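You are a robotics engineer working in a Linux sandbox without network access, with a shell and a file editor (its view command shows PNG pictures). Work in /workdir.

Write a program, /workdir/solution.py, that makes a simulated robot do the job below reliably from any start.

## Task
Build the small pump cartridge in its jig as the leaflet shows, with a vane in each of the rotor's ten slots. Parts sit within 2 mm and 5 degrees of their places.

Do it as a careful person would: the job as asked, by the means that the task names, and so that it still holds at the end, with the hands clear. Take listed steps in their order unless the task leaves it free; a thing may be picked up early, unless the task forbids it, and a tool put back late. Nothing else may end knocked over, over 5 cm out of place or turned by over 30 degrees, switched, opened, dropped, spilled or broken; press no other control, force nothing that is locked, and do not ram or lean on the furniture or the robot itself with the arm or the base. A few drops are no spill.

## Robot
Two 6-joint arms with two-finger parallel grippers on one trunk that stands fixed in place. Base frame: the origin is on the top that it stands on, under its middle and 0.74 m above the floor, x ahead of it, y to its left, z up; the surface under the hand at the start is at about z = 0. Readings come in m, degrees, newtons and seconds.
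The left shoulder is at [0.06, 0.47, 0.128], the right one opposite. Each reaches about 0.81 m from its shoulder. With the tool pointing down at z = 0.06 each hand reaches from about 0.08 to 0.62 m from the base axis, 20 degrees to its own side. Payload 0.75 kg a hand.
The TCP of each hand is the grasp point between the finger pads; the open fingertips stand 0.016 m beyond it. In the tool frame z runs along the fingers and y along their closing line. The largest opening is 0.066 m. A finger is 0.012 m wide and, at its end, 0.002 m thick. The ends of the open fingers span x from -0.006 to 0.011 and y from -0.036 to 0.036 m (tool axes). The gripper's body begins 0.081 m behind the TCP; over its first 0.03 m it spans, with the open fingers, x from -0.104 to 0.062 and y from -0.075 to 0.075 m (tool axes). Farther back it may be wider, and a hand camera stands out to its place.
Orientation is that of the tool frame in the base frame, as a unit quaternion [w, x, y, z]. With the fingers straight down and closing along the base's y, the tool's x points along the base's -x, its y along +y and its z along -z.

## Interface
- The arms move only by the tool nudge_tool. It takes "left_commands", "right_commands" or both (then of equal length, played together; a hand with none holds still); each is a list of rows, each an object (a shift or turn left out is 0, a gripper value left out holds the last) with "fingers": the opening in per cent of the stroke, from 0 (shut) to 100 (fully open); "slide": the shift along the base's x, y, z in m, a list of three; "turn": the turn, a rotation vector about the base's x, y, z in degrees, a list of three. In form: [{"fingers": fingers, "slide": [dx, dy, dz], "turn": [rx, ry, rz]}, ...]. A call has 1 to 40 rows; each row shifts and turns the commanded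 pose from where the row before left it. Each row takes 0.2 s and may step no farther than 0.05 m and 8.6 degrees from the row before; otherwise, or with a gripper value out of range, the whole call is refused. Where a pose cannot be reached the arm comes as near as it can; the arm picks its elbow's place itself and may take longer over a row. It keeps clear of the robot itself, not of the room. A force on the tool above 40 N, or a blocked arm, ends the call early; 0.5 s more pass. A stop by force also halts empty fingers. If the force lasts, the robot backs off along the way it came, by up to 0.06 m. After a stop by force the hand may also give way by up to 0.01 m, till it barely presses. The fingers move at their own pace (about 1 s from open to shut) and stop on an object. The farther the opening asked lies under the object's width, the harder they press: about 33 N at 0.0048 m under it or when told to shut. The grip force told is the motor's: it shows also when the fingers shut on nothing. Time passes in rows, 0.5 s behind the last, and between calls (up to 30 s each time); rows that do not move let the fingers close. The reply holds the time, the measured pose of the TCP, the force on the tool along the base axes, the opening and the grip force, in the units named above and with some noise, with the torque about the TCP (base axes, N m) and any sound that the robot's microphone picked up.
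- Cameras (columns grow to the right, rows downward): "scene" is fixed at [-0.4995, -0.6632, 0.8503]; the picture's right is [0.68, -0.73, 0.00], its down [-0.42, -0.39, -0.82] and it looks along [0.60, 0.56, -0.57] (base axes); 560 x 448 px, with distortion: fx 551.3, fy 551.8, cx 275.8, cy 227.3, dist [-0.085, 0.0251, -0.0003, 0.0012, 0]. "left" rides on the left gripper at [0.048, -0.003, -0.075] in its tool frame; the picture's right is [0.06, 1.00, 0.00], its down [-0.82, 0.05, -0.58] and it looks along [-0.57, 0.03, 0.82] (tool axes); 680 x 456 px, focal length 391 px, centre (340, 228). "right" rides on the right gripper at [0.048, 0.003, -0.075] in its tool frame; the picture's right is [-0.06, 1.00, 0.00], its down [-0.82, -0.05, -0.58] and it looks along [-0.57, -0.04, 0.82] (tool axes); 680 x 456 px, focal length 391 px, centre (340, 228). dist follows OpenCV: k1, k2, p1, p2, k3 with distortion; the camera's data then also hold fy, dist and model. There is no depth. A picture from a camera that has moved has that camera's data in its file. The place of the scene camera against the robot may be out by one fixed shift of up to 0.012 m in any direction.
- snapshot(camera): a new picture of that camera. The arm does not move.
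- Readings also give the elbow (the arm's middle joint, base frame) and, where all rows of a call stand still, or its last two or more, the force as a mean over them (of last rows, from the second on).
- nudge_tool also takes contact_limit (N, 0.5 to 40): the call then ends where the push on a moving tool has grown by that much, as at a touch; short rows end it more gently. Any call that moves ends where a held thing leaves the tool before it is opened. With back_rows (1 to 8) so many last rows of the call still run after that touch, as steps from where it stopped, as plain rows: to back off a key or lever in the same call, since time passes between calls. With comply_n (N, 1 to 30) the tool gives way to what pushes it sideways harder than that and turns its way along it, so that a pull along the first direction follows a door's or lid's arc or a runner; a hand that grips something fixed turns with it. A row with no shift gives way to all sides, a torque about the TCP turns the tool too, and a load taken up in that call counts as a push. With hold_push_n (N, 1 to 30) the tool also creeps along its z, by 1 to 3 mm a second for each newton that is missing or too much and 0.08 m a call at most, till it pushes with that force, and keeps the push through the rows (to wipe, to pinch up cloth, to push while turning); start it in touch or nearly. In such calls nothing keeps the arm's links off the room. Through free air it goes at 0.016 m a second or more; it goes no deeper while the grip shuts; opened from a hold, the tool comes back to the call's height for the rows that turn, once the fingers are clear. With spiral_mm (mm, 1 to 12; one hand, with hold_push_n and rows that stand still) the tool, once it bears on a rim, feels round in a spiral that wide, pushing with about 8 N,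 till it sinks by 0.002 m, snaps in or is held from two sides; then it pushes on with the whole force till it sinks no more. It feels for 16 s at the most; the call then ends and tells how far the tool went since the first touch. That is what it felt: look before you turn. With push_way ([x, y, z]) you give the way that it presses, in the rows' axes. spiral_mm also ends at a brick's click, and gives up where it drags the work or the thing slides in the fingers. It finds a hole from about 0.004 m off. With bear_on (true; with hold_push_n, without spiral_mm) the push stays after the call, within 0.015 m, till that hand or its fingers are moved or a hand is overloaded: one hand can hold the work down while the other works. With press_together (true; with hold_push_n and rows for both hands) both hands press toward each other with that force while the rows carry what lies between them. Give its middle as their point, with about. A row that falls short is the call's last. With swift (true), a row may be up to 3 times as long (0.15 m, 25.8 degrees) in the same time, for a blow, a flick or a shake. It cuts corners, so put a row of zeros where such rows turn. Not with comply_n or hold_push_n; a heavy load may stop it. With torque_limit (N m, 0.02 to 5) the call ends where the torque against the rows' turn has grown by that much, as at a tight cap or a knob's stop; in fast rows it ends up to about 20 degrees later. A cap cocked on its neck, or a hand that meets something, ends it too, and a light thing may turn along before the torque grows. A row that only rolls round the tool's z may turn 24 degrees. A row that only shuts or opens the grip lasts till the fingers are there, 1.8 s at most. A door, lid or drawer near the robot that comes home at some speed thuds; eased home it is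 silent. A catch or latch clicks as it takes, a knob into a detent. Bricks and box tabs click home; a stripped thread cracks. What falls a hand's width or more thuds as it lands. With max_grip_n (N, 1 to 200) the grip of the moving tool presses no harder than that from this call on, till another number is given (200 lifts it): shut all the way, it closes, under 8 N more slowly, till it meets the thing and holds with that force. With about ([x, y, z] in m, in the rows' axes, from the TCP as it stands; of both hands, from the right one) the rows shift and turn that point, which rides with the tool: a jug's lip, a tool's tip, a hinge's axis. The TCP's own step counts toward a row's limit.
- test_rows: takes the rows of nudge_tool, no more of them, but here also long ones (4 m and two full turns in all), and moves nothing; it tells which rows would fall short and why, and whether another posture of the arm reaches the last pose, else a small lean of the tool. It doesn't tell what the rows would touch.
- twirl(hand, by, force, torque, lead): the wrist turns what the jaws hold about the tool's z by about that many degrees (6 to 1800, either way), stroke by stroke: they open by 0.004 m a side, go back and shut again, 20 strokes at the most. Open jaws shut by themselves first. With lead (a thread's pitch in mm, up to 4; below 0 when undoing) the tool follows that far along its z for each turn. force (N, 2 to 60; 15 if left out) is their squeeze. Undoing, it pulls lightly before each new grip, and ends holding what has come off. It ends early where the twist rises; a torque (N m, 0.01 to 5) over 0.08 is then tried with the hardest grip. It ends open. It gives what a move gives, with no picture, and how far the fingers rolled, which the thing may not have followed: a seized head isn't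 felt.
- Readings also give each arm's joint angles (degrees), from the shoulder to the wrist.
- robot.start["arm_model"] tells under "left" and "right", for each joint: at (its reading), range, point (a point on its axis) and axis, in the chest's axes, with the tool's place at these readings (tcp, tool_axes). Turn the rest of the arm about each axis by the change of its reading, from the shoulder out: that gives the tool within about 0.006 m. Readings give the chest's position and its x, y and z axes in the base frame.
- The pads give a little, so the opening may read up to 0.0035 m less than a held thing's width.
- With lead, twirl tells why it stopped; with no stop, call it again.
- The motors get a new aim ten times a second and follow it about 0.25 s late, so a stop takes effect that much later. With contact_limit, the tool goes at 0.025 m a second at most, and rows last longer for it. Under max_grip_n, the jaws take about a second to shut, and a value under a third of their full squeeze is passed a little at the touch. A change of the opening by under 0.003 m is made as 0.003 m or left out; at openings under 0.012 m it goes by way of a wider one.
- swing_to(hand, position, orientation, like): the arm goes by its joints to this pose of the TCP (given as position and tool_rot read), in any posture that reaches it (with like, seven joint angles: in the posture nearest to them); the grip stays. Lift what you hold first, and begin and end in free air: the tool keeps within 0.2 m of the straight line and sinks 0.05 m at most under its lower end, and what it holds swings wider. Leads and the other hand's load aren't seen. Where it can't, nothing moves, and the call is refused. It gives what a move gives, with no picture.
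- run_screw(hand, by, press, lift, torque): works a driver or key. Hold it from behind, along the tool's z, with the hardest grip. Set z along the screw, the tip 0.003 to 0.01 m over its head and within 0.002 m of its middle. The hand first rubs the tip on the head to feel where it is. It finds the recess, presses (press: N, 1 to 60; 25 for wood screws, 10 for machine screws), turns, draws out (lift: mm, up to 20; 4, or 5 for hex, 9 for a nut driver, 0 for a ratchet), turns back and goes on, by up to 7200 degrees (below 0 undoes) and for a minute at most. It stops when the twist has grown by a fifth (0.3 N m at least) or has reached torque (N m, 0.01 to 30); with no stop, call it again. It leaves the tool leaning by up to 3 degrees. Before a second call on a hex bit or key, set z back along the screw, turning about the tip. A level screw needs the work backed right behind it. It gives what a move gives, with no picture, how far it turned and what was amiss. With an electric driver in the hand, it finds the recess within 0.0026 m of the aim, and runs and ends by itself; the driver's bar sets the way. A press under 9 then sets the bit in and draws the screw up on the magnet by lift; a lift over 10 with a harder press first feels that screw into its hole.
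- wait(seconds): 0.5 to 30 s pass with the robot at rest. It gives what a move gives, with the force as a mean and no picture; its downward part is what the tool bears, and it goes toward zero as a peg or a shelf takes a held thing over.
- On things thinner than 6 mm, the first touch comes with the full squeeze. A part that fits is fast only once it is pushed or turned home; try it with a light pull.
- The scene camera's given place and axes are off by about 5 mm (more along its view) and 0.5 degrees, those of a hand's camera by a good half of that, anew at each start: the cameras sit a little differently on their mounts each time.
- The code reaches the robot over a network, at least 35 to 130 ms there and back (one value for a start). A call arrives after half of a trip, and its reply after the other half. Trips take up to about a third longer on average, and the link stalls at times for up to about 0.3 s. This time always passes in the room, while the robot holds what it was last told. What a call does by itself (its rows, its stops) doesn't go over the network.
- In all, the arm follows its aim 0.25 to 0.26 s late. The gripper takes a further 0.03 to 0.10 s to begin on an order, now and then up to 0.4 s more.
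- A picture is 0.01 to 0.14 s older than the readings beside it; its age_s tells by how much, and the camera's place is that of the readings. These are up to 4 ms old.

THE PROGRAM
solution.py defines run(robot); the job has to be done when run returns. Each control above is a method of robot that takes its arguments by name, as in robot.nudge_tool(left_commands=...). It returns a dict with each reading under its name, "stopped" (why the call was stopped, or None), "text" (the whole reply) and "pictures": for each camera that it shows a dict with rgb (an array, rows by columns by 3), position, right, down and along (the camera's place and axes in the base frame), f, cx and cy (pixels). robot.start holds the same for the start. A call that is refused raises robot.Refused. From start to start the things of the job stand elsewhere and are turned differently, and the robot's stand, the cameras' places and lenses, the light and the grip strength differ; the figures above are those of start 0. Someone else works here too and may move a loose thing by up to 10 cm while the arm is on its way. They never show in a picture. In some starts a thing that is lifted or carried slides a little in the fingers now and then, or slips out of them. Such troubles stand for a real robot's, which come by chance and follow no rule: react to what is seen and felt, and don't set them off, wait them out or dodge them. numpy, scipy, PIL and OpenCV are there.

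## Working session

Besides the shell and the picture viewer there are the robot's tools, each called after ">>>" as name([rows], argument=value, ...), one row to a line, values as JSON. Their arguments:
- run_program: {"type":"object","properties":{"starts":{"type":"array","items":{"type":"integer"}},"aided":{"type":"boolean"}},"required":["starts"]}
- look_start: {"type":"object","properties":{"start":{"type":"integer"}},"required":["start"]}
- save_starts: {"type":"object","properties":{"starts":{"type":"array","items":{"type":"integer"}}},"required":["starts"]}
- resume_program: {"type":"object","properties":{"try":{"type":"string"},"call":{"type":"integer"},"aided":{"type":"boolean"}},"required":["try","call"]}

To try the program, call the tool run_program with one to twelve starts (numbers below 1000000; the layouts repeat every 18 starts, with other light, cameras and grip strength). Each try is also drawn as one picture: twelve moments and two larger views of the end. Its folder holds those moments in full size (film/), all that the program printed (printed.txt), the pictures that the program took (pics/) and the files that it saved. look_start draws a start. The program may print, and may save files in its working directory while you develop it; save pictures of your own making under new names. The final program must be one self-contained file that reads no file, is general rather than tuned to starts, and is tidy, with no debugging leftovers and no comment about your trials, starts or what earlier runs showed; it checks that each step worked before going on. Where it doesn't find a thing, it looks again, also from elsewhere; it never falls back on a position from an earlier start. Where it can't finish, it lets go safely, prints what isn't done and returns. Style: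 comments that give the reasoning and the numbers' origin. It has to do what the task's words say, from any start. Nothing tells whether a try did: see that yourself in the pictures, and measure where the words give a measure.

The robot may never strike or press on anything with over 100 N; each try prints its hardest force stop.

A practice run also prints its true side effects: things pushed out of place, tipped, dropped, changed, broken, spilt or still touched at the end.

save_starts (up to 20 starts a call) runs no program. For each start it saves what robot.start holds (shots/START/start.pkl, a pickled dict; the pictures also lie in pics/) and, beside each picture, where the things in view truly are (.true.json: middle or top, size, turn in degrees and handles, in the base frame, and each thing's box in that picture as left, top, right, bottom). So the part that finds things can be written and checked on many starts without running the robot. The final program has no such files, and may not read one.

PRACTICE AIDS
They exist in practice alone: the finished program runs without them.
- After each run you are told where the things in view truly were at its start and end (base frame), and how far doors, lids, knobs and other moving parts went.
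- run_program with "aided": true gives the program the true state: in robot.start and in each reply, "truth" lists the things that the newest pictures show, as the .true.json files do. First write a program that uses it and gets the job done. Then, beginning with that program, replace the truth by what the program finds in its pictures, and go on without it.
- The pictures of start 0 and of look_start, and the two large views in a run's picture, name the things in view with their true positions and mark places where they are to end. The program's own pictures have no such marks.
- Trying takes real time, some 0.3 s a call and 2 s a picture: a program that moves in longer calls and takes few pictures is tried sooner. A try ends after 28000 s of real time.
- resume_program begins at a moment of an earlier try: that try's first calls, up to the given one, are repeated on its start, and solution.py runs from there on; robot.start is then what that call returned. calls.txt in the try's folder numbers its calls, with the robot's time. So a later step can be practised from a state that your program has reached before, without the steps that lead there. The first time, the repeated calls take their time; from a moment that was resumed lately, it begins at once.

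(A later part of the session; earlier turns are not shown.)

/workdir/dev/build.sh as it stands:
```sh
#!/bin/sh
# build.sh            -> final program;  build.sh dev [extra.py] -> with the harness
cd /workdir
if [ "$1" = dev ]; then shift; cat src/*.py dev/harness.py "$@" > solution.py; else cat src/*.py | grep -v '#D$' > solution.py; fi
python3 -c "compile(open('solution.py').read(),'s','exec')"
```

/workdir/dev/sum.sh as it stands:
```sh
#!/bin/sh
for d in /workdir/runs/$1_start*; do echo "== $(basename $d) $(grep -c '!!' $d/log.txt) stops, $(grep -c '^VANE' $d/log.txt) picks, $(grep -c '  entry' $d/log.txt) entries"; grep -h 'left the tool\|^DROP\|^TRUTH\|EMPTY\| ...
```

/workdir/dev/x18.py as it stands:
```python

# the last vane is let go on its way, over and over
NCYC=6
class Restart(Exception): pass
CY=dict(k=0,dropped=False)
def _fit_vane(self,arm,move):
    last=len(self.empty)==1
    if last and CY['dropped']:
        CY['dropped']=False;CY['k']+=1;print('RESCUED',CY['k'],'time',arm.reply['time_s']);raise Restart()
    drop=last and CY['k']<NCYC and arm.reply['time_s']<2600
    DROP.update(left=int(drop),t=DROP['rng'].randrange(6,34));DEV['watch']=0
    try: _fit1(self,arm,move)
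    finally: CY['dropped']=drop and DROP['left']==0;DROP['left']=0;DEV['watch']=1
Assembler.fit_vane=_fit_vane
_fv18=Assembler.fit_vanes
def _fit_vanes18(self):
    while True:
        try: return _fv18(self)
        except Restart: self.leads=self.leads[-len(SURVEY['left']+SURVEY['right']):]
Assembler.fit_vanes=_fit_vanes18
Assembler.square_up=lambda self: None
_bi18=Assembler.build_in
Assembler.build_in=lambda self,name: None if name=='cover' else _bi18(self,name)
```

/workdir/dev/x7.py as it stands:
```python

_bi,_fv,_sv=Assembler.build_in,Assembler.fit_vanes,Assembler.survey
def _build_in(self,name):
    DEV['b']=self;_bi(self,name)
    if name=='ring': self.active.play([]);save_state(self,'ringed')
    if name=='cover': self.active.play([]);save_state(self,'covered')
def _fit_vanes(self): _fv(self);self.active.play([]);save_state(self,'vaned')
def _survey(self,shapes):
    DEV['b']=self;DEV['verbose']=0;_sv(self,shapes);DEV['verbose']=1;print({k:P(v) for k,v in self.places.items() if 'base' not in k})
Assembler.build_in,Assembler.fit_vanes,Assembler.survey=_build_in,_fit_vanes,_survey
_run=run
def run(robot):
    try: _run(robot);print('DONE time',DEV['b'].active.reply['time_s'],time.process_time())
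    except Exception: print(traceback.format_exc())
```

```bash
cd /workdir && cp -r src old/src_059 && sh dev/build.sh dev dev/x7.py dev/x17.py dev/x18.py && cat dev/harness.py | head -70 && ls runs | grep '^058'
```

```text
# ---- DEV HARNESS (not in the final program)
import pickle, time, traceback
np.set_printoptions(linewidth=200, suppress=True, precision=2)
import builtins
_LOG = open('log.txt', 'a', buffering=1)
def print(*a, file=None, **k): builtins.print(*a, file=file or _LOG, **k)
DEV = dict(n=0, calls=0, verbose=1)
_look = Arm.look
def _dev_look(self):
    v = _look(self); DEV['n'] += 1; v.n = DEV['n']; v.side = self.side
    pickle.dump(dict(jpg=cv2.imencode('.png', v.rgb.astype(np.uint8))[1], f=v.focal, tool=v.tool, mount=self.mount, opening=self.opening, side=self.side,
                     reading=self.reading, angles=self.angles, t=self.reply['time_s']), open('v%03d.pkl' % v.n, 'wb'))
    return v
Arm.look = _dev_look
FITS = []
def P(T): return '(%.1f %.1f %.1f y%.1f t%.1f)' % (*T[:3, 3], yaw_of(T), tilt_of(T))
def PT(T): return '(%.1f %.1f %.1f)' % tuple(T[:3, 3])
_depth = [0]
def _wrap(name):
    orig = getattr(View, name)
    def f(self, shape, *a, **k):
        _depth[0] += 1
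        try: s = orig(self, shape, *a, **k)
        finally: _depth[0] -= 1
        if not _depth[0]:
            n = getattr(self, 'n', 0); others = k.get('others', a[2] if name == 'fit' and len(a) > 2 else a[4] if name == 'find' and len(a) > 4 else ()); FITS.append((n, shape.name, s.pose, s.score, self.outline(shape, s.pose, others)[1].astype(np.float32)))
            pickle.dump(FITS, open('fits.pkl', 'wb'))
            if DEV['verbose']: print(' v%d %s %s %s sc %.2f n%d' % (n, name, shape.name, P(s.pose), s.score, s.seen))
        return s
    setattr(View, name, f)
_wrap('fit'); _wrap('find')
_note = Arm.note
MOVES = []
def _dev_note(self, reply):
    _note(self, reply); DEV['calls'] += 1
    with open('moves.txt', 'a') as f:
        print('%d t%.1f %s %s F%s w%.1f g%.0f %s' % (DEV['calls'], reply['time_s'], self.side[0], PT(self.pose), np.round(self.force), self.opening, reply[self.side + '_grip_force'], DEV.pop('sent', '')), file=f)
    extra = {k: v for k, v in reply.items() if 'sound' in k or 'heard' in k}
    if self.stopped or extra: print(' !! t%.1f' % reply['time_s'], self.side, self.stopped, extra, PT(self.pose))
Arm.note = _dev_note
_play = Arm.play
def _dev_play(self, twists, opening=None, rest=1):
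    options=''
    DEV['sent'] = 'sent %d %s %s %s' % (len(twists), np.round(np.sum(twists, 0), 1) if len(twists) else '', '' if opening is None else 'op%.1f' % opening, options or '')
    return _play(self, twists, opening, rest)
Arm.play = _dev_play
def save_state(b, name):
    d = dict(places=b.places, built={k: v[1] for k, v in b.built.items()}, stock=b.stock, empty=b.empty, active=b.active.side,
             arms=[dict(offsets=a.offsets, mount=a.mount, lead=a.lead, jig=a.jig, mount_known=a.mount_known) for a in b.arms])
    pickle.dump(d, open(name + '.pkl', 'wb')); print('STATE', name, 'time', b.active.reply['time_s'])
def load_state(b, path):
    d = pickle.load(open(path, 'rb')); S = {s.name: s for s in (ROTOR, FILLED_RING, COVER)}
    b.places, b.stock, b.empty = d["places"], d["stock"], d["empty"]; b.built = {k: (S[k], v) for k, v in d['built'].items()}
    for a, s in zip(b.arms, d['arms']):
        a.__dict__.update(s)
        if a.side == d['active']: b.active = a
def fix_start(robot, s):
    st = pickle.load(open('/workdir/shots/%d/start.pkl' % s, 'rb'))
    for k in st: robot.start.setdefault(k, st[k])
    robot.start['pictures'] = st['pictures']
# ---- injected drops
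import random
DROP = dict(rate=None, left=0, rng=random.Random(), tag='')
_play2 = Arm.play
def truth(robot, word):
    for cam in ('scene',):
        for t in robot.snapshot(camera=cam).get('truth', []):
            if word in t['name'] and (word != 'vane' or t['name'] == 'small vane' and (t['tilt'] > 8 or not 0.019 < t['centre'][2] < 0.023 and abs(t['centre'][2] - .049) > .002)):
                print('TRUTH', t['name'], np.array(t['centre']) * 1000, 'yaw', t['yaw'], 'tilt', t['tilt'])
058_start0
058_start1
058_start12
058_start13
058_start15
058_start5
```

>>> run_program(starts=[0,1,12,15,7,9], aided=true)

```text
start 0: the program ran to its end; ended at 2796 s after 1420 calls; force stops 2, the hardest at 50 N; side effects: none; picture: runs/059_start0/film.png
truly, at the start (base frame, m): slotted rotor middle [0.333, 0.179, 0.017], turned 109.0 degrees; small cam ring middle [0.122, 0.123, 0.017], turned 135.0 degrees; inlet cover middle [0.39, 0.047, 0.014], turned 22.0 degrees; small vane middle [0.156, -0.067, 0.021], turned 19.0 degrees; small vane middle [0.166, -0.096, 0.021], turned 19.0 degrees; small vane middle [0.175, -0.124, 0.021], turned 19.0 degrees; small vane middle [0.185, -0.152, 0.021], turned 19.0 degrees; small vane middle [0.195, -0.181, 0.021], turned 19.0 degrees; small vane middle [0.192, -0.055, 0.021], turned 19.0 degrees; small vane middle [0.201, -0.083, 0.021], turned 19.0 degrees; small vane middle [0.211, -0.112, 0.021], turned 19.0 degrees; small vane middle [0.221, -0.14, 0.021], turned 19.0 degrees; small vane middle [0.231, -0.168, 0.021], turned 19.0 degrees; outlet plate middle [0.27, 0.05, 0.041], turned -90.0 degrees; leaflet middle [0.573, 0.087, 0.133], turned -91.0 degrees; vane block middle [0.193, -0.118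, 0.008], turned -71.0 degrees
truly, at the end (base frame, m): slotted rotor middle [0.27, 0.05, 0.049], turned 149.0 degrees; small cam ring middle [0.27, 0.05, 0.049], turned -103.0 degrees; inlet cover middle [0.39, 0.047, 0.014], turned 22.0 degrees; vane block middle [0.203, -0.107, 0.008], turned -70.0 degrees; outlet plate middle [0.27, 0.05, 0.041], turned -103.0 degrees; box of nitrile gloves middle [0.62, -0.48, 0.033], turned -98.0 degrees; lid middle [0.62, 0.61, 0.153], turned -80.0 degrees

start 1: the program ran to its end; ended at 2708 s after 1451 calls; force stops 0; side effects: none; picture: runs/059_start1/film.png
truly, at the start (base frame, m): slotted rotor middle [0.461, 0.345, 0.017], turned -161.0 degrees; small cam ring middle [0.206, 0.384, 0.017], turned 45.0 degrees; inlet cover middle [0.397, 0.178, 0.014], turned 62.0 degrees; outlet plate middle [0.27, 0.05, 0.041], turned -90.0 degrees; leaflet middle [0.605, -0.026, 0.133], turned -91.0 degrees; vane block middle [0.129, -0.011, 0.008], turned -94.0 degrees
truly, at the end (base frame, m): slotted rotor middle [0.27, 0.05, 0.049], turned 161.0 degrees; small cam ring middle [0.27, 0.05, 0.049], turned 89.0 degrees; inlet cover middle [0.397, 0.178, 0.014], turned 62.0 degrees; small vane middle [0.285, 0.029, 0.049], turned -55.0 degrees; small vane middle [0.296, 0.058, 0.049], turned 16.0 degrees; small vane middle [0.271, 0.077, 0.049], turned 87.0 degrees; small vane middle [0.245, 0.059, 0.049], turned 160.0 degrees; small vane middle [0.254, 0.073, 0.049], turned 122.0 degrees; small vane middle [0.295, 0.042, 0.049], turned -20.0 degrees; small vane middle [0.286, 0.072, 0.049], turned 51.0 degrees; small vane middle [0.244, 0.042, 0.049], turned -165.0 degrees;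 small vane middle [0.254, 0.028, 0.049], turned -129.0 degrees; small vane middle [0.27, 0.024, 0.049], turned -91.0 degrees; outlet plate middle [0.27, 0.05, 0.041], turned -91.0 degrees; box of nitrile gloves middle [0.62, -0.48, 0.033], turned -98.0 degrees; lid middle [0.62, 0.61, 0.153], turned -80.0 degrees

start 12: the program ran to its end; ended at 2750 s after 1140 calls; force stops 1, the hardest at 46 N; side effects: none; picture: runs/059_start12/film.png
truly, at the start (base frame, m): slotted rotor middle [0.263, 0.272, 0.017], turned 156.0 degrees; small cam ring middle [0.093, 0.148, 0.017], turned 167.0 degrees; inlet cover middle [0.387, 0.082, 0.014], turned -99.0 degrees; small vane middle [0.257, -0.024, 0.021], turned -31.0 degrees; small vane middle [0.241, -0.05, 0.021], turned -31.0 degrees; small vane middle [0.226, -0.076, 0.021], turned -31.0 degrees; small vane middle [0.21, -0.101, 0.021], turned -31.0 degrees; small vane middle [0.194, -0.127, 0.021], turned -31.0 degrees; small vane middle [0.289, -0.044, 0.021], turned -31.0 degrees; small vane middle [0.274, -0.07, 0.021], turned -31.0 degrees; small vane middle [0.258, -0.095, 0.021], turned -31.0 degrees; small vane middle [0.242, -0.121, 0.021], turned -31.0 degrees; small vane middle [0.227, -0.147, 0.021], turned -31.0 degrees; vane block middle [0.242, -0.086, 0.008], turned -121.0 degrees; outlet plate middle [0.27, 0.15, 0.041], turned -90.0 degrees; leaflet middle [0.584, 0.142, 0.133], turned -84.0 degrees
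truly, at the end (base frame, m): slotted rotor middle [0.27, 0.15, 0.049], turned 41.0 degrees; small cam ring middle [0.27, 0.15, 0.049], turned 89.0 degrees; inlet cover middle [0.387, 0.082, 0.014], turned -99.0 degrees; small vane middle [0.276, 0.176, 0.049], turned 75.0 degrees; small vane middle [0.297, 0.152, 0.049], turned 3.0 degrees; small vane middle [0.281, 0.126, 0.049], turned -66.0 degrees; small vane middle [0.25, 0.132, 0.049], turned -142.0 degrees; small vane middle [0.291, 0.168, 0.049], turned 39.0 degrees; small vane middle [0.294, 0.136, 0.049], turned -33.0 degrees; small vane middle [0.256, -0.321, 0.001], turned 91.0 degrees; outlet plate middle [0.27, 0.15, 0.041], turned -91.0 degrees; vane block middle [0.24, -0.086, 0.008], turned -122.0 degrees; box of nitrile gloves middle [0.62, -0.38, 0.033], turned -98.0 degrees; leaflet middle [0.584, 0.142, 0.133], turned -84.0 degrees

start 15: the program ran to its end; ended at 1361 s after 686 calls; force stops 0; side effects: none; picture: runs/059_start15/film.png
truly, at the start (base frame, m): slotted rotor middle [0.128, 0.049, 0.017], turned 19.0 degrees; small cam ring middle [0.226, 0.189, 0.017], turned 147.0 degrees; inlet cover middle [0.414, 0.302, 0.014], turned -167.0 degrees; small vane middle [0.335, -0.133, 0.021], turned 19.0 degrees; small vane middle [0.345, -0.161, 0.021], turned 19.0 degrees; small vane middle [0.355, -0.189, 0.021], turned 19.0 degrees; small vane middle [0.351, -0.063, 0.021], turned 19.0 degrees; small vane middle [0.361, -0.092, 0.021], turned 19.0 degrees; small vane middle [0.371, -0.12, 0.021], turned 19.0 degrees; small vane middle [0.381, -0.148, 0.021], turned 19.0 degrees; small vane middle [0.391, -0.177, 0.021], turned 19.0 degrees;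 outlet plate middle [0.27, 0.05, 0.041], turned -90.0 degrees; vane block middle [0.353, -0.126, 0.008], turned -71.0 degrees; leaflet middle [0.548, -0.064, 0.133], turned -91.0 degrees; box of nitrile gloves middle [0.62, -0.48, 0.033], turned -98.0 degrees
truly, at the end (base frame, m): slotted rotor middle [0.27, 0.05, 0.049], turned -17.0 degrees; small cam ring middle [0.27, 0.05, 0.049], turned 90.0 degrees; inlet cover middle [0.414, 0.302, 0.014], turned -167.0 degrees; small vane middle [0.295, 0.043, 0.049], turned 163.0 degrees; small vane middle [0.446, -0.218, 0.005], turned -91.0 degrees; vane block middle [0.355, -0.127, 0.008], turned -71.0 degrees; outlet plate middle [0.27, 0.05, 0.041], turned -90.0 degrees; box of nitrile gloves middle [0.62, -0.48, 0.033], turned -98.0 degrees; lid middle [0.62, 0.61, 0.153], turned -80.0 degrees

start 7: the program ran to its end; ended at 2873 s after 1479 calls; force stops 1, the hardest at 41 N; side effects: none; picture: runs/059_start7/film.png
truly, at the start (base frame, m): slotted rotor middle [0.146, 0.233, 0.017], turned 161.0 degrees; small cam ring middle [0.365, 0.338, 0.017], turned 65.0 degrees; inlet cover middle [0.388, 0.067, 0.014], turned 162.0 degrees; small vane middle [0.148, 0.102, 0.021], turned -25.0 degrees; small vane middle [0.135, 0.075, 0.021], turned -25.0 degrees; small vane middle [0.122, 0.047, 0.021], turned -25.0 degrees; small vane middle [0.11, 0.02, 0.021], turned -25.0 degrees; small vane middle [0.097, -0.007, 0.021], turned -25.0 degrees; small vane middle [0.182, 0.086, 0.021], turned -25.0 degrees; small vane middle [0.17, 0.059, 0.021], turned -25.0 degrees; small vane middle [0.157, 0.031, 0.021], turned -25.0 degrees; small vane middle [0.144, 0.004, 0.021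], turned -25.0 degrees; small vane middle [0.132, -0.023, 0.021], turned -25.0 degrees; outlet plate middle [0.27, 0.15, 0.041], turned -90.0 degrees; vane block middle [0.14, 0.039, 0.008], turned -115.0 degrees; leaflet middle [0.56, 0.144, 0.133], turned -90.0 degrees
truly, at the end (base frame, m): slotted rotor middle [0.27, 0.15, 0.049], turned 115.0 degrees; small cam ring middle [0.27, 0.15, 0.049], turned 90.0 degrees; inlet cover middle [0.388, 0.067, 0.014], turned 162.0 degrees; small vane middle [0.091, 0.011, 0.017], turned 140.0 degrees; outlet plate middle [0.27, 0.15, 0.041], turned -90.0 degrees; leaflet middle [0.56, 0.144, 0.133], turned -90.0 degrees; box of nitrile gloves middle [0.62, -0.38, 0.033], turned -98.0 degrees; vane block middle [0.141, 0.042, 0.008], turned -116.0 degrees

start 9: the program ran to its end; ended at 2841 s after 1548 calls; force stops 0; side effects: none; picture: runs/059_start9/film.png
truly, at the start (base frame, m): slotted rotor middle [0.401, 0.178, 0.017], turned 77.0 degrees; small cam ring middle [0.341, 0.398, 0.017], turned -104.0 degrees; inlet cover middle [0.102, 0.22, 0.014], turned -139.0 degrees; small vane middle [0.285, -0.112, 0.021], turned 21.0 degrees; small vane middle [0.296, -0.14, 0.021], turned 21.0 degrees; outlet plate middle [0.27, 0.15, 0.041], turned -90.0 degrees; vane block middle [0.257, -0.091, 0.008], turned -69.0 degrees; leaflet middle [0.599, 0.046, 0.133], turned -88.0 degrees; box of nitrile gloves middle [0.62, -0.38, 0.033], turned -98.0 degrees
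truly, at the end (base frame, m): slotted rotor middle [0.27, 0.15, 0.049], turned 18.0 degrees; small cam ring middle [0.27, 0.15, 0.049], turned -90.0 degrees; inlet cover middle [0.102, 0.22, 0.014], turned -139.0 degrees; outlet plate middle [0.27, 0.15, 0.041], turned -90.0 degrees; vane block middle [0.255, -0.076, 0.008], turned -69.0 degrees; box of nitrile gloves middle [0.62, -0.38, 0.033], turned -98.0 degrees
```

```bash
cd /workdir && sh dev/sum.sh 059 | grep -v 'STATION\|EMPTY\|TRIM\|swing' | cut -c1-140 | head -330
```

```text
== 059_start0 6 stops, 15 picks, 23 entries
 1 DROP vane (246.7 -89.7 155.9) jig (276.8 46.4 3.6)
 1 The vanes: it slipped out of the fingers.
 1 TRUTH [([342.0, -40.0, 1.0], -158.0, 90, 3)]
 1 STRAY? [347. -43.   5.] (0, '(346.9 -43.3 3.5 y111.3 t0.0)') 1.27
 1 FOUND (0, '(346.9 -43.3 3.5 y111.3 t0.0)') views 70 72 cpu 3
 1 RESCUE right True (346.9 -43.3 3.5 y111.3 t0.0) 29.67815521579829 7 -90 8.54632279748077
 1 TRUTH [([214.0, -112.0, 42.0], 19.0, 3, 34)]
 1 RESCUED 1 time 975.7
 1 DROP vane (278.4 17.5 156.1) jig (275.6 48.2 4.4)
 1 The vanes: it slipped out of the fingers.
 1 TRUTH [([295.0, -89.0, 1.0], 26.0, 90, 3)]
 1 STRAY? [300. -92.   6.] (0, '(301.4 -92.4 4.4 y115.6 t0.0)') 0.94
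 1 FOUND (0, '(301.4 -92.4 4.4 y115.6 t0.0)') views 90 92 cpu 6
 1 RESCUE right True (301.4 -92.4 4.4 y115.6 t0.0) 6.547279724971624 7 -90 10.257288450344149
 1 TRUTH [([217.0, -108.0, 42.0], -160.0, 1, 34)]
 1 TRUTH [([218.0, -110.0, 37.0], -160.0, 9, 34)]
 1 TRUTH [([220.0, -114.0, 40.0], -161.0, 19, 33)]
 1 TRUTH [([221.0, -118.0, 43.0], -161.0, 36, 29)]
 1 TRUTH [([219.0, -116.0, 17.0], -158.0, 90, 3)]
 1 STRAY? [ 223. -118.   20.] (0, '(223.4 -118.6 18.5 y111.4 t0.0)') 0.64
 1 STRAY? [ 223. -118.   20.] (0, '(223.7 -117.6 18.5 y111.3 t0.0)') 1.11
 1 FOUND (0, '(223.7 -117.6 18.5 y111.3 t0.0)') views 109 112 cpu 12
 1 RESCUE right True (223.7 -117.6 18.5 y111.3 t0.0) 105.14458311250958 7 -90 6.858982206303127
 1 CLEAR right (260.0 -240.0 4.5 y-45.0 t0.0) 13.399680700989983 4.283315199325239 10
 1 TRUTH [([256.0, -240.0, 1.0], 45.0, 90, 3)]
 1 STRAY? [ 260. -244.    6.] (0, '(261.0 -242.7 4.5 y135.2 t0.0)') 1.18
 1 FOUND (0, '(261.0 -242.7 4.5 y135.2 t0.0)') views 115 117 cpu 5
 1 RESCUE right True (261.0 -242.7 4.5 y135.2 t0.0) 2.9909681860506288 7 -90 10.917222730608168
 1 TRUTH [([218.0, -113.0, 41.0], -162.0, 2, 34)]
 1 RESCUED 2 time 1461.0
 1 DROP vane (230.7 -106.5 150.8) jig (275.6 48.2 4.5)
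 1 The vanes: it slipped out of the fingers.
 1 TRUTH [([230.0, -114.0, 17.0], -75.0, 90, 3)]
 1 STRAY? [ 235. -117.   21.] (0, '(234.2 -115.3 18.5 y13.8 t0.0)') 1.15
 1 FOUND (0, '(234.2 -115.3 18.5 y13.8 t0.0)') views 133 135 cpu 6
 1 RESCUE right True (234.2 -115.3 18.5 y-166.2 t0.0) 98.99390600583685 7 -90 13.081336696448211
 1 CLEAR right (260.0 -240.0 4.5 y-0.0 t0.0) 7.139959497243527 0.9671933411275767 10
 1 TRUTH [([257.0, -238.0, 1.0], -90.0, 90, 3)]
 1 STRAY? [ 261. -240.    6.] (0, '(259.7 -240.1 4.5 y1.1 t0.0)') 1.29
 1 FOUND (0, '(259.7 -240.1 4.5 y1.1 t0.0)') views 138 140 cpu 5
 1 RESCUE right True (259.7 -240.1 4.5 y-178.9 t0.0) 11.844834999308784 7 -90 4.8198904963731195
 1 TRUTH [([220.0, -110.0, 42.0], 19.0, 180, 34)]
 1 TRUTH [([220.0, -105.0, 21.0], 20.0, 180, 34)]
 1 RESCUED 3 time 1773.9
 1 DROP vane (266.3 -12.5 157.4) jig (276.0 48.3 4.6)
 1 The vanes: it slipped out of the fingers.
 1 TRUTH [([321.0, -65.0, 5.0], 177.0, 90, 10)]
 1 STRAY? [236.  75.  36.] (2, '(231.4 57.1 18.6 y92.0 t0.0)') 0.97
 1 FOUND (2, '(231.4 57.1 18.6 y92.0 t0.0)') views 159 161 cpu 18
 1 RESCUE right False (231.4 57.1 18.6 y92.0 t0.0) 1021.1304792848541 7 -90 11.397397208270279
 1 DRAG right (231.4 57.1 18.6 y92.0 t0.0) [ 0. 16.  0.] 13
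 1 The vanes: stopped in row 7 (right hand): the force on the tool passed its limit at 40 N (the readings are from after the stop); the comm
 2 STRAY? [228.  35.  36.] None 0
 1 STRAY? [231.  54.  36.] (1, '(225.6 41.2 18.7 y89.0 t0.0)') -0.3
 1 STRAY? [231.  54.  36.] (1, '(228.2 39.6 18.6 y122.0 t0.0)') 0.32
 1 STRAY? [231.  54.  36.] (1, '(228.2 39.6 18.6 y122.0 t0.0)') 0.17
 1 STRAY? [273.  69.  77.] None 0
 1 STRAY? [273.  69.  77.] (4, '(253.6 61.1 70.6 y-33.2 t0.0)') -0.25
 1 FOUND None views 165 173 cpu 35
 1 STRAY? [277.  63.  81.] (4, '(263.0 69.4 70.5 y-61.5 t0.0)') 0.18
 1 STRAY? [277.  63.  81.] (4, '(263.0 69.4 70.5 y-61.5 t0.0)') -0.03
 1 STRAY? [290.  58.  81.] None 0
 1 STRAY? [290.  58.  81.] (4, '(275.2 60.8 70.5 y-81.2 t0.0)') -0.13
 1 STRAY? [325. -68.   9.] (1, '(324.0 -67.3 4.5 y149.8 t0.0)') 0.82
 1 FOUND (1, '(324.0 -67.3 4.5 y149.8 t0.0)') views 179 187 cpu 44
 1 RESCUE right False (324.0 -67.3 4.5 y149.8 t0.0) 32.818973876617875 7 -90 6.999621067411578
 1 DRAG right (324.0 -67.3 4.5 y149.8 t0.0) [ 0. 16.  0.] 0
 1 TRUTH [([323.0, -61.0, 1.0], 64.0, 90, 3)]
 1 STRAY? [327. -65.   6.] (0, '(328.6 -64.8 4.5 y153.1 t0.0)') 1.18
 1 FOUND (0, '(328.6 -64.8 4.5 y153.1 t0.0)') views 188 190 cpu 4
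 1 RESCUE right True (328.6 -64.8 4.5 y153.1 t0.0) 28.89008378232804 7 -90 15.360247652889187
 1 TRUTH [([220.0, -105.0, 42.0], -161.0, 1, 34)]
 1 RESCUED 4 time 2256.6
 1 DROP vane (270.1 3.6 161.0) jig (275.4 48.5 4.6)
 1 The vanes: it slipped out of the fingers.
 1 TRUTH [([261.0, -35.0, 1.0], 26.0, 90, 3)]
 1 STRAY? [267. -38.   6.] (0, '(267.5 -39.3 4.6 y117.2 t0.0)') 1.16
 1 FOUND (0, '(267.5 -39.3 4.6 y117.2 t0.0)') views 206 208 cpu 5
 1 RESCUE right True (267.5 -39.3 4.6 y117.2 t0.0) 102.90214980603245 7 -90 10.625698541888083
 1 CLEAR right (260.0 -240.0 4.6 y180.0 t0.0) 11.861796521741354 0.9258294549495867 10
 1 The vanes: it is no longer where it was.
 1 STRAY? [266. -38.   6.] (0, '(267.3 -38.0 4.6 y115.9 t0.0)') 1.3
 1 FOUND (0, '(267.3 -38.0 4.6 y115.9 t0.0)') views 214 216 cpu 5
 1 RESCUE right True (267.3 -38.0 4.6 y115.9 t0.0) 102.92554405053582 7 -90 10.627307701191764
 1 CLEAR right (260.0 -240.0 4.6 y-45.0 t0.0) 11.758362070152366 5.699394551336942 10
 1 TRUTH [([256.0, -239.0, 1.0], -135.0, 90, 3)]
 1 STRAY? [ 259. -241.    6.] (0, '(258.5 -240.0 4.6 y135.8 t0.0)') 1.19
 1 FOUND (0, '(258.5 -240.0 4.6 y135.8 t0.0)') views 219 221 cpu 4
 1 RESCUE right True (258.5 -240.0 4.6 y135.8 t0.0) 11.43983875707763 7 -90 7.2085225115099085
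 1 TRUTH [([220.0, -105.0, 41.0], 21.0, 178, 34)]
 1 TRUTH [([222.0, -101.0, 21.0], 21.0, 180, 34)]
 1 RESCUED 5 time 2655.9
 1 TRUTH [([280.0, 26.0, 49.0], -68.0, 180, 34)]
 1 The pump cartridge is built.
 1 DONE time 2795.7 380.749376252
== 059_start1 2 stops, 15 picks, 18 entries
 1 DROP vane (219.8 47.5 154.1) jig (263.9 54.6 -1.1)
 1 The vanes: it slipped out of the fingers.
 1 TRUTH [([170.0, 88.0, 1.0], -176.0, 90, 3)]
 1 STRAY? [162.  94.   0.] (0, '(162.5 91.1 -1.1 y94.9 t0.0)') 1.36
 1 FOUND (0, '(162.5 91.1 -1.1 y94.9 t0.0)') views 64 66 cpu 4
 1 RESCUE left True (162.5 91.1 -1.1 y-85.1 t0.0) 43.65117789020618 9 90 26.272752606293523
 1 CLEAR left (220.0 160.0 -1.1 y45.0 t0.0) 16.277496337396283 12.340813325444913 10
 1 TRUTH [([216.0, 157.0, 1.0], 134.0, 90, 3)]
 1 STRAY? [218. 160.   3.] (0, '(218.8 159.9 1.7 y45.2 t0.0)') 1.26
 1 FOUND (0, '(218.8 159.9 1.7 y45.2 t0.0)') views 69 71 cpu 4
 1 RESCUE left True (218.8 159.9 1.7 y-134.8 t0.0) 9.486332761958153 9 90 21.587423914561462
 1 TRUTH [([141.0, 48.0, 41.0], -4.0, 179, 34)]
 1 TRUTH [([151.0, 43.0, 41.0], -5.0, 179, 34)]
 1 TRUTH [([151.0, 44.0, 21.0], -5.0, 180, 34)]
 1 RESCUED 1 time 1053.0
 1 DROP vane (224.7 44.7 152.0) jig (263.0 55.8 -0.7)
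 1 The vanes: it slipped out of the fingers.
 1 TRUTH [([204.0, 13.0, 1.0], -13.0, 90, 3)]
 1 STRAY? [197.  18.   1.] (0, '(197.5 18.4 -0.7 y77.9 t0.0)') 1.21
 1 FOUND (0, '(197.5 18.4 -0.7 y77.9 t0.0)') views 91 93 cpu 4
 1 RESCUE left True (197.5 18.4 -0.7 y-102.1 t0.0) 848.665896119913 9 90 28.13031701145242
 1 CLEAR right (300.0 -120.0 -0.7 y90.0 t0.0) 14.750763157959785 32.510110969845826 10
 1 TRUTH [([303.0, -125.0, 1.0], -1.0, 90, 3)]
 1 STRAY? [ 298. -120.    1.] (0, '(298.5 -120.2 -0.7 y90.2 t0.0)') 1.14
 1 FOUND (0, '(298.5 -120.2 -0.7 y90.2 t0.0)') views 98 100 cpu 4
 1 RESCUE left True (298.5 -120.2 -0.7 y-89.8 t0.0) 10.127740869033332 9 90 28.13031701145242
 1 The vanes: it is no longer where it was.
 1 STRAY? [ 298. -121.    1.] (0, '(298.7 -119.9 -0.7 y89.5 t0.0)') 1.46
 1 FOUND (0, '(298.7 -119.9 -0.7 y89.5 t0.0)') views 105 107 cpu 4
 1 RESCUE left True (298.7 -119.9 -0.7 y-90.5 t0.0) 126.93520880397993 9 90 24.47480790125371
 1 CLEAR right (220.0 -120.0 -0.7 y-135.0 t0.0) 14.112323410569656 4.287265844757622 10
 1 TRUTH [([224.0, -124.0, 1.0], 134.0, 90, 3)]
 1 STRAY? [ 219. -119.    1.] (0, '(220.5 -116.5 -0.7 y44.9 t0.0)') 1.22
 1 FOUND (0, '(220.5 -116.5 -0.7 y44.9 t0.0)') views 110 112 cpu 4
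 1 RESCUE left True (220.5 -116.5 -0.7 y-135.1 t0.0) 10.631937798791897 9 90 24.47480790125371
 1 TRUTH [([151.0, 41.0, 42.0], -5.0, 179, 35)]
 1 TRUTH [([152.0, 41.0, 21.0], -5.0, 180, 34)]
 1 RESCUED 2 time 1526.7
 1 DROP vane (262.9 30.3 137.4) jig (262.7 55.6 -0.8)
 1 The vanes: it slipped out of the fingers.
 1 TRUTH [([285.0, -59.0, 1.0], -135.0, 90, 3)]
 1 STRAY? [280. -53.   1.] (0, '(280.6 -52.5 -0.8 y136.2 t0.0)') 0.88
 1 FOUND (0, '(280.6 -52.5 -0.8 y136.2 t0.0)') views 130 132 cpu 4
 1 RESCUE left True (280.6 -52.5 -0.8 y136.2 t0.0) inf 9 90 26.532492049948484
 1 CLEAR right (220.0 -120.0 -0.8 y45.0 t0.0) 14.024972030098935 4.776554506094678 10
 1 TRUTH [([224.0, -125.0, 1.0], 134.0, 90, 3)]
 1 STRAY? [ 221. -120.    1.] (0, '(219.5 -119.3 -0.8 y43.6 t0.0)') 1.28
 1 FOUND (0, '(219.5 -119.3 -0.8 y43.6 t0.0)') views 135 137 cpu 5
 1 RESCUE left True (219.5 -119.3 -0.8 y-136.4 t0.0) 10.789660731521387 9 90 26.532492049948484
 1 TRUTH [([142.0, 44.0, 43.0], -4.0, 1, 34)]
 1 TRUTH [([153.0, 38.0, 41.0], -5.0, 2, 34)]
 1 RESCUED 3 time 1849.0
 1 DROP vane (259.7 30.7 153.1) jig (262.9 55.7 -0.7)
 1 The vanes: it slipped out of the fingers.
 1 TRUTH [([292.0, -68.0, 1.0], 121.0, 90, 3)]
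 1 STRAY? [287. -63.   1.] (0, '(288.0 -62.5 -0.7 y30.0 t0.0)') 0.78
 1 FOUND (0, '(288.0 -62.5 -0.7 y30.0 t0.0)') views 156 158 cpu 4
 1 RESCUE left True (288.0 -62.5 -0.7 y-150.0 t0.0) 145.12643828011193 9 90 26.20578513205995
 1 CLEAR right (260.0 -160.0 -0.7 y90.0 t0.0) 14.44265800375293 2.998179408190037 10
 1 TRUTH [([263.0, -165.0, 1.0], 178.0, 90, 3)]
 1 STRAY? [ 260. -159.    1.] (0, '(260.0 -158.8 -0.8 y89.5 t0.0)') 1.27
 1 FOUND (0, '(260.0 -158.8 -0.8 y89.5 t0.0)') views 161 163 cpu 5
 1 RESCUE left True (260.0 -158.8 -0.8 y-90.5 t0.0) 10.020957002598614 9 90 26.20578513205995
 1 The vanes: it is no longer where it was.
 1 STRAY? [ 259. -160.    1.] (0, '(259.0 -159.5 -0.7 y89.2 t0.0)') 1.39
 1 FOUND (0, '(259.0 -159.5 -0.7 y89.2 t0.0)') views 168 170 cpu 5
 1 RESCUE left True (259.0 -159.5 -0.7 y-90.8 t0.0) 126.85603546058981 9 90 24.49394146566032
 1 CLEAR right (220.0 -120.0 -0.7 y-135.0 t0.0) 13.036365442389409 4.246744410807877 10
 1 TRUTH [([225.0, -124.0, 1.0], -46.0, 90, 3)]
 1 STRAY? [ 220. -119.    1.] (0, '(221.0 -117.9 -0.7 y44.8 t0.0)') 1.41
 1 FOUND (0, '(221.0 -117.9 -0.7 y44.8 t0.0)') views 173 175 cpu 4
 1 RESCUE left True (221.0 -117.9 -0.7 y-135.2 t0.0) 10.674091300070424 9 90 24.49394146566032
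 1 TRUTH [([152.0, 38.0, 43.0], 174.0, 178, 34)]
 1 TRUTH [([152.0, 37.0, 21.0], 175.0, 180, 34)]
 1 RESCUED 4 time 2297.3
 1 DROP vane (172.6 46.2 155.0) jig (262.6 55.6 -0.8)
 1 The vanes: it slipped out of the fingers.
 1 TRUTH [([187.0, 104.0, 1.0], 36.0, 90, 3)]
 1 STRAY? [180. 109.   1.] (0, '(179.8 108.2 -0.8 y127.0 t0.0)') 0.82
 1 FOUND (0, '(179.8 108.2 -0.8 y127.0 t0.0)') views 193 195 cpu 4
 1 RESCUE left True (179.8 108.2 -0.8 y127.0 t0.0) 755.7980138038472 9 90 26.592005771346823
 1 CLEAR left (180.0 200.0 -0.8 y180.0 t0.0) 13.985057150539838 7.4873785155517805 10
 1 TRUTH [([178.0, 198.0, 1.0], 89.0, 90, 3)]
 1 STRAY? [180. 200.   4.] (0, '(180.6 200.1 2.2 y-0.5 t0.0)') 1.32
 1 FOUND (0, '(180.6 200.1 2.2 y-0.5 t0.0)') views 198 200 cpu 4
 1 RESCUE left True (180.6 200.1 2.2 y179.5 t0.0) 2.6709388827975005 9 90 29.70495294163726
 1 TRUTH [([142.0, 37.0, 42.0], -6.0, 178, 34)]
 1 TRUTH [([151.0, 32.0, 42.0], -7.0, 178, 34)]
 1 TRUTH [([154.0, 33.0, 21.0], -6.0, 180, 34)]
 1 RESCUED 5 time 2578.4
 1 TRUTH [([285.0, 29.0, 49.0], -55.0, 180, 34)]
 1 The pump cartridge is built.
 1 DONE time 2708.2 244.921442008
== 059_start12 2 stops, 12 picks, 12 entries
 1 DROP vane (240.7 -130.0 157.4) jig (266.9 147.4 -0.5)
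 1 The vanes: it slipped out of the fingers.
 1 TRUTH [([230.0, -146.0, 33.0], -33.0, 0, 34)]
 1 FOUND None views 67 68 cpu 9
 1 RESCUED 1 time 861.8
 1 The vanes: its pocket is empty.
 2 STRAY? [ 185. -149.   17.] None 0
 1 FOUND None views 85 88 cpu 15
 1 The vanes: its pocket is empty.
 1 STRAY? [ 226. -147.   33.] (2, '(226.8 -148.9 15.5 y151.2 t0.0)') 0.36
 1 STRAY? [ 226. -147.   33.] (2, '(226.8 -148.4 14.1 y164.8 t0.0)') 0.8
 1 FOUND (2, '(226.8 -148.4 14.1 y164.8 t0.0)') views 100 103 cpu 27
 1 RESCUE right False (226.8 -148.4 14.1 y164.8 t0.0) 106.94899453489273 7 -90 9.433689353361531
 1 DRAG right (226.8 -148.4 14.1 y164.8 t0.0) [ 0. 16.  0.] -4
 1 TRUTH [([223.0, -159.0, 17.0], -31.0, 90, 3)]
 1 STRAY? [ 219. -160.   17.] (0, '(218.7 -158.1 15.5 y57.6 t0.0)') 1.21
 1 FOUND (0, '(218.7 -158.1 15.5 y57.6 t0.0)') views 104 106 cpu 6
 1 RESCUE right True (218.7 -158.1 15.5 y57.6 t0.0) 80.06152603141382 7 -90 12.969706321202647
 1 CLEAR right (220.0 -240.0 0.2 y180.0 t0.0) 5.213005600909513 6.643168011029161 10
 1 TRUTH [([225.0, -240.0, 1.0], 90.0, 90, 3)]
 1 TRUTH [([256.0, -321.0, 1.0], 91.0, 90, 3)]
 2 STRAY? [ 221. -240.    2.] None 0
 1 STRAY? [238. 133.  68.] None 0
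 1 STRAY? [238. 133.  68.] (1, '(231.8 120.8 15.6 y124.8 t0.0)') 0.12
 1 FOUND None views 109 114 cpu 22
 1 The vanes: it is not where it was put.
 2 STRAY? [257. 119.  68.] None 0
 2 STRAY? [233. 106.  32.] None 0
 1 STRAY? [388. 120.   7.] (3, '(386.3 120.3 0.8 y173.7 t0.0)') 0.42
 2 STRAY? [388. 120.   7.] (3, '(386.3 120.3 0.8 y173.7 t0.0)') 0.54
 1 FOUND (3, '(386.3 120.3 0.8 y173.7 t0.0)') views 117 125 cpu 35
 1 RESCUE left False (386.3 120.3 0.8 y-6.3 t0.0) 1582.1676409145975 1 90 11.557716864408269
 1 CLEAR left (340.0 320.0 0.8 y-135.0 t0.0) 12.935294988202568 140.63503660837796 34
 1 The vanes: it is no longer where it was.
 2 STRAY? [369.  84.   2.] None 0
 2 STRAY? [284. 190.  20.] None 0
 2 STRAY? [392.  89.  18.] None 0
 1 STRAY? [ 262. -103.   31.] None 0
 1 STRAY? [ 262. -103.   31.] (2, '(251.0 -119.1 0.8 y58.7 t0.0)') -0.21
 1 FOUND None views 130 139 cpu 43
 2 STRAY? [369.  83.   1.] None 0
 2 STRAY? [288. 171.  71.] None 0
 2 STRAY? [ 261. -105.   31.] None 0
 2 STRAY? [383. 119.  10.] (3, '(386.1 120.4 0.1 y173.3 t0.0)') 0.07
 2 STRAY? [ 242. -145.    5.] None 0
 2 STRAY? [263. 102.  31.] None 0
 1 STRAY? [248. 199.  31.] None 0
 1 STRAY? [248. 199.  31.] (2, '(270.8 192.1 14.1 y157.5 t0.0)') 0.91
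 1 FOUND (2, '(270.8 192.1 14.1 y157.5 t0.0)') views 145 164 cpu 91
 1 RESCUE left False (270.8 192.1 14.1 y-22.5 t0.0) 883.9000748923725 1 90 14.476538432689301
 1 DRAG left (270.8 192.1 14.1 y157.5 t0.0) [  0. -16.   0.] 10
 1 The vanes: stopped in row 4 (left hand): the force on the tool passed its limit at 46 N (the readings are from after the stop); the comma
 2 STRAY? [299. 198.  15.] None 0
 2 STRAY? [221. 171.  31.] None 0
 2 STRAY? [232. 142.  71.] None 0
 1 FOUND None views 168 175 cpu 37
 2 STRAY? [216. 155.  32.] None 0
 2 STRAY? [223. 173.  32.] None 0
 2 STRAY? [366.  64.   6.] None 0
 1 STRAY? [386. 119.   7.] (3, '(385.5 120.6 0.8 y173.3 t0.0)') 0.41
 1 STRAY? [386. 119.   7.] (3, '(385.5 120.6 0.8 y173.3 t0.0)') 0.38
 1 STRAY? [386. 119.   7.] (3, '(385.5 120.6 0.8 y173.3 t0.0)') 0.49
 1 FOUND (3, '(385.5 120.6 0.8 y173.3 t0.0)') views 181 195 cpu 69
 1 RESCUE left False (385.5 120.6 0.8 y-6.7 t0.0) 1613.218148497655 1 90 14.661291744016104
 1 CLEAR left (260.0 280.0 0.8 y-135.0 t0.0) 13.462714810957117 138.8156813698072 34
 1 The vanes: it is no longer where it was.
 1 STRAY? [383. 119.  11.] (4, '(379.6 120.9 0.8 y174.0 t0.0)') 0.34
 1 STRAY? [383. 119.  11.] (3, '(386.2 120.2 0.8 y173.5 t0.0)') 0.35
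 1 STRAY? [383. 119.  11.] (3, '(386.2 120.2 0.8 y173.5 t0.0)') 0.34
 1 FOUND None views 200 204 cpu 28
 2 STRAY? [304. 146.  32.] None 0
 1 STRAY? [383. 119.  12.] (3, '(386.1 120.4 1.3 y173.8 t0.0)') 0.23
 1 STRAY? [383. 119.  12.] (3, '(386.1 120.4 1.3 y173.8 t0.0)') 0.33
 1 STRAY? [383. 119.  12.] (3, '(386.1 120.4 1.3 y173.8 t0.0)') 0.22
 2 STRAY? [ 239. -150.    5.] None 0
 1 STRAY? [371. 107.  12.] None 0
 1 STRAY? [371. 107.  12.] (3, '(380.0 118.9 1.4 y-0.6 t0.0)') -0.2
 2 STRAY? [370.  91.  12.] None 0
 2 STRAY? [279. 127.  69.] None 0
 1 STRAY? [298.  99.  17.] None 0
 1 STRAY? [298.  99.  17.] (0, '(300.3 100.3 14.5 y130.7 t0.0)') -0.11
 2 STRAY? [267. 102.  32.] None 0
 2 STRAY? [306. 193.  17.] None 0
 2 STRAY? [307. 134.  32.] None 0
 2 STRAY? [205. 161.  18.] None 0
 1 STRAY? [309. 119.  32.] None 0
 1 STRAY? [309. 119.  32.] (2, '(302.6 135.5 14.5 y68.6 t0.0)') 0.01
 1 FOUND None views 210 246 cpu 177
 1 Not done: the vanes, the cover, setting the plate square, as 1 of the slots could not be filled.
 1 DONE time 2748.2 665.520294782
== 059_start15 0 stops, 11 picks, 11 entries
 1 DROP vane (397.5 -185.4 94.0) jig (277.6 44.4 4.1)
 1 The vanes: it slipped out of the fingers.
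 1 RESCUED 1 time 864.2
 1 DROP vane (397.0 -184.6 94.8) jig (276.2 45.7 4.7)
 1 The vanes: it slipped out of the fingers.
 1 TRUTH [([446.0, -218.0, 5.0], -91.0, 90, 10)]
 1 FOUND None views 84 85 cpu 9
 2 STRAY? [ 497. -159.    6.] None 0
 2 STRAY? [ 484. -187.    6.] None 0
 2 STRAY? [277.  28.  72.] None 0
 2 STRAY? [270.  26.  81.] None 0
 1 STRAY? [252.   7.  36.] None 0
 1 STRAY? [252.   7.  36.] (1, '(253.0 7.5 18.6 y149.0 t0.0)') -0.22
 1 STRAY? [306.  42.  75.] (0, '(302.5 48.3 70.6 y9.4 t0.0)') -0.12
 1 STRAY? [306.  42.  75.] (0, '(302.5 48.3 70.6 y9.4 t0.0)') -0.13
 2 STRAY? [307. -84.  21.] None 0
 1 STRAY? [298.  25.  72.] (1, '(304.1 35.4 70.7 y172.1 t0.0)') -0.07
 1 STRAY? [298.  25.  72.] (0, '(302.1 38.0 70.6 y165.6 t0.0)') 0.21
 1 STRAY? [298.  25.  72.] (0, '(302.1 38.0 70.6 y165.6 t0.0)') 0.1
 2 STRAY? [ 331. -174.   22.] None 0
 2 STRAY? [307.  17.  72.] None 0
 1 STRAY? [317.  21.  77.] (2, '(326.1 38.9 18.6 y65.5 t0.0)') 0.16
 1 STRAY? [317.  21.  77.] (2, '(326.1 38.9 18.6 y65.5 t0.0)') 0.01
 1 STRAY? [327.  68.  36.] None 0
 1 STRAY? [327.  68.  36.] (2, '(322.5 61.0 19.9 y89.3 t0.0)') 0.06
 1 FOUND None views 91 127 cpu 140
 1 Not done: the vanes, the cover, setting the plate square, as 1 of the slots could not be filled.
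 1 DONE time 1360.7 207.540322975
== 059_start7 5 stops, 12 picks, 23 entries
 1 DROP vane (266.0 117.1 139.0) jig (270.0 149.6 1.1)
 1 The vanes: it slipped out of the fingers.
 1 TRUTH [([188.0, -73.0, 1.0], 42.0, 90, 3)]
 2 STRAY? [120. 140.   2.] None 0
 2 STRAY? [232.  99.  32.] None 0
 2 STRAY? [187.  99.  34.] None 0
 1 FOUND None views 68 75 cpu 26
 2 STRAY? [253. 116.  82.] None 0
 2 STRAY? [261. 101.  82.] None 0
 2 STRAY? [265. 117.  82.] None 0
 1 STRAY? [174. -75.   1.] (0, '(173.8 -75.1 -0.7 y132.7 t0.0)') 1.25
 1 FOUND (0, '(173.8 -75.1 -0.7 y132.7 t0.0)') views 81 91 cpu 27
 1 RESCUE left True (173.8 -75.1 -0.7 y132.7 t0.0) inf 1 90 37.92917602761055
 1 CLEAR right (260.0 -80.0 -0.8 y45.0 t0.0) 6.782421119236936 6.710643555109829 10
 1 TRUTH [([258.0, -79.0, 1.0], -45.0, 90, 3)]
 1 STRAY? [258. -80.   2.] (0, '(257.7 -79.1 1.1 y44.7 t0.0)') 1.22
 1 FOUND (0, '(257.7 -79.1 1.1 y44.7 t0.0)') views 94 96 cpu 5
 1 RESCUE left True (257.7 -79.1 1.1 y-135.3 t0.0) 10.597955844421735 2 90 10.827650558784832
 1 TRUTH [([117.0, 42.0, 45.0], 155.0, 179, 34)]
```

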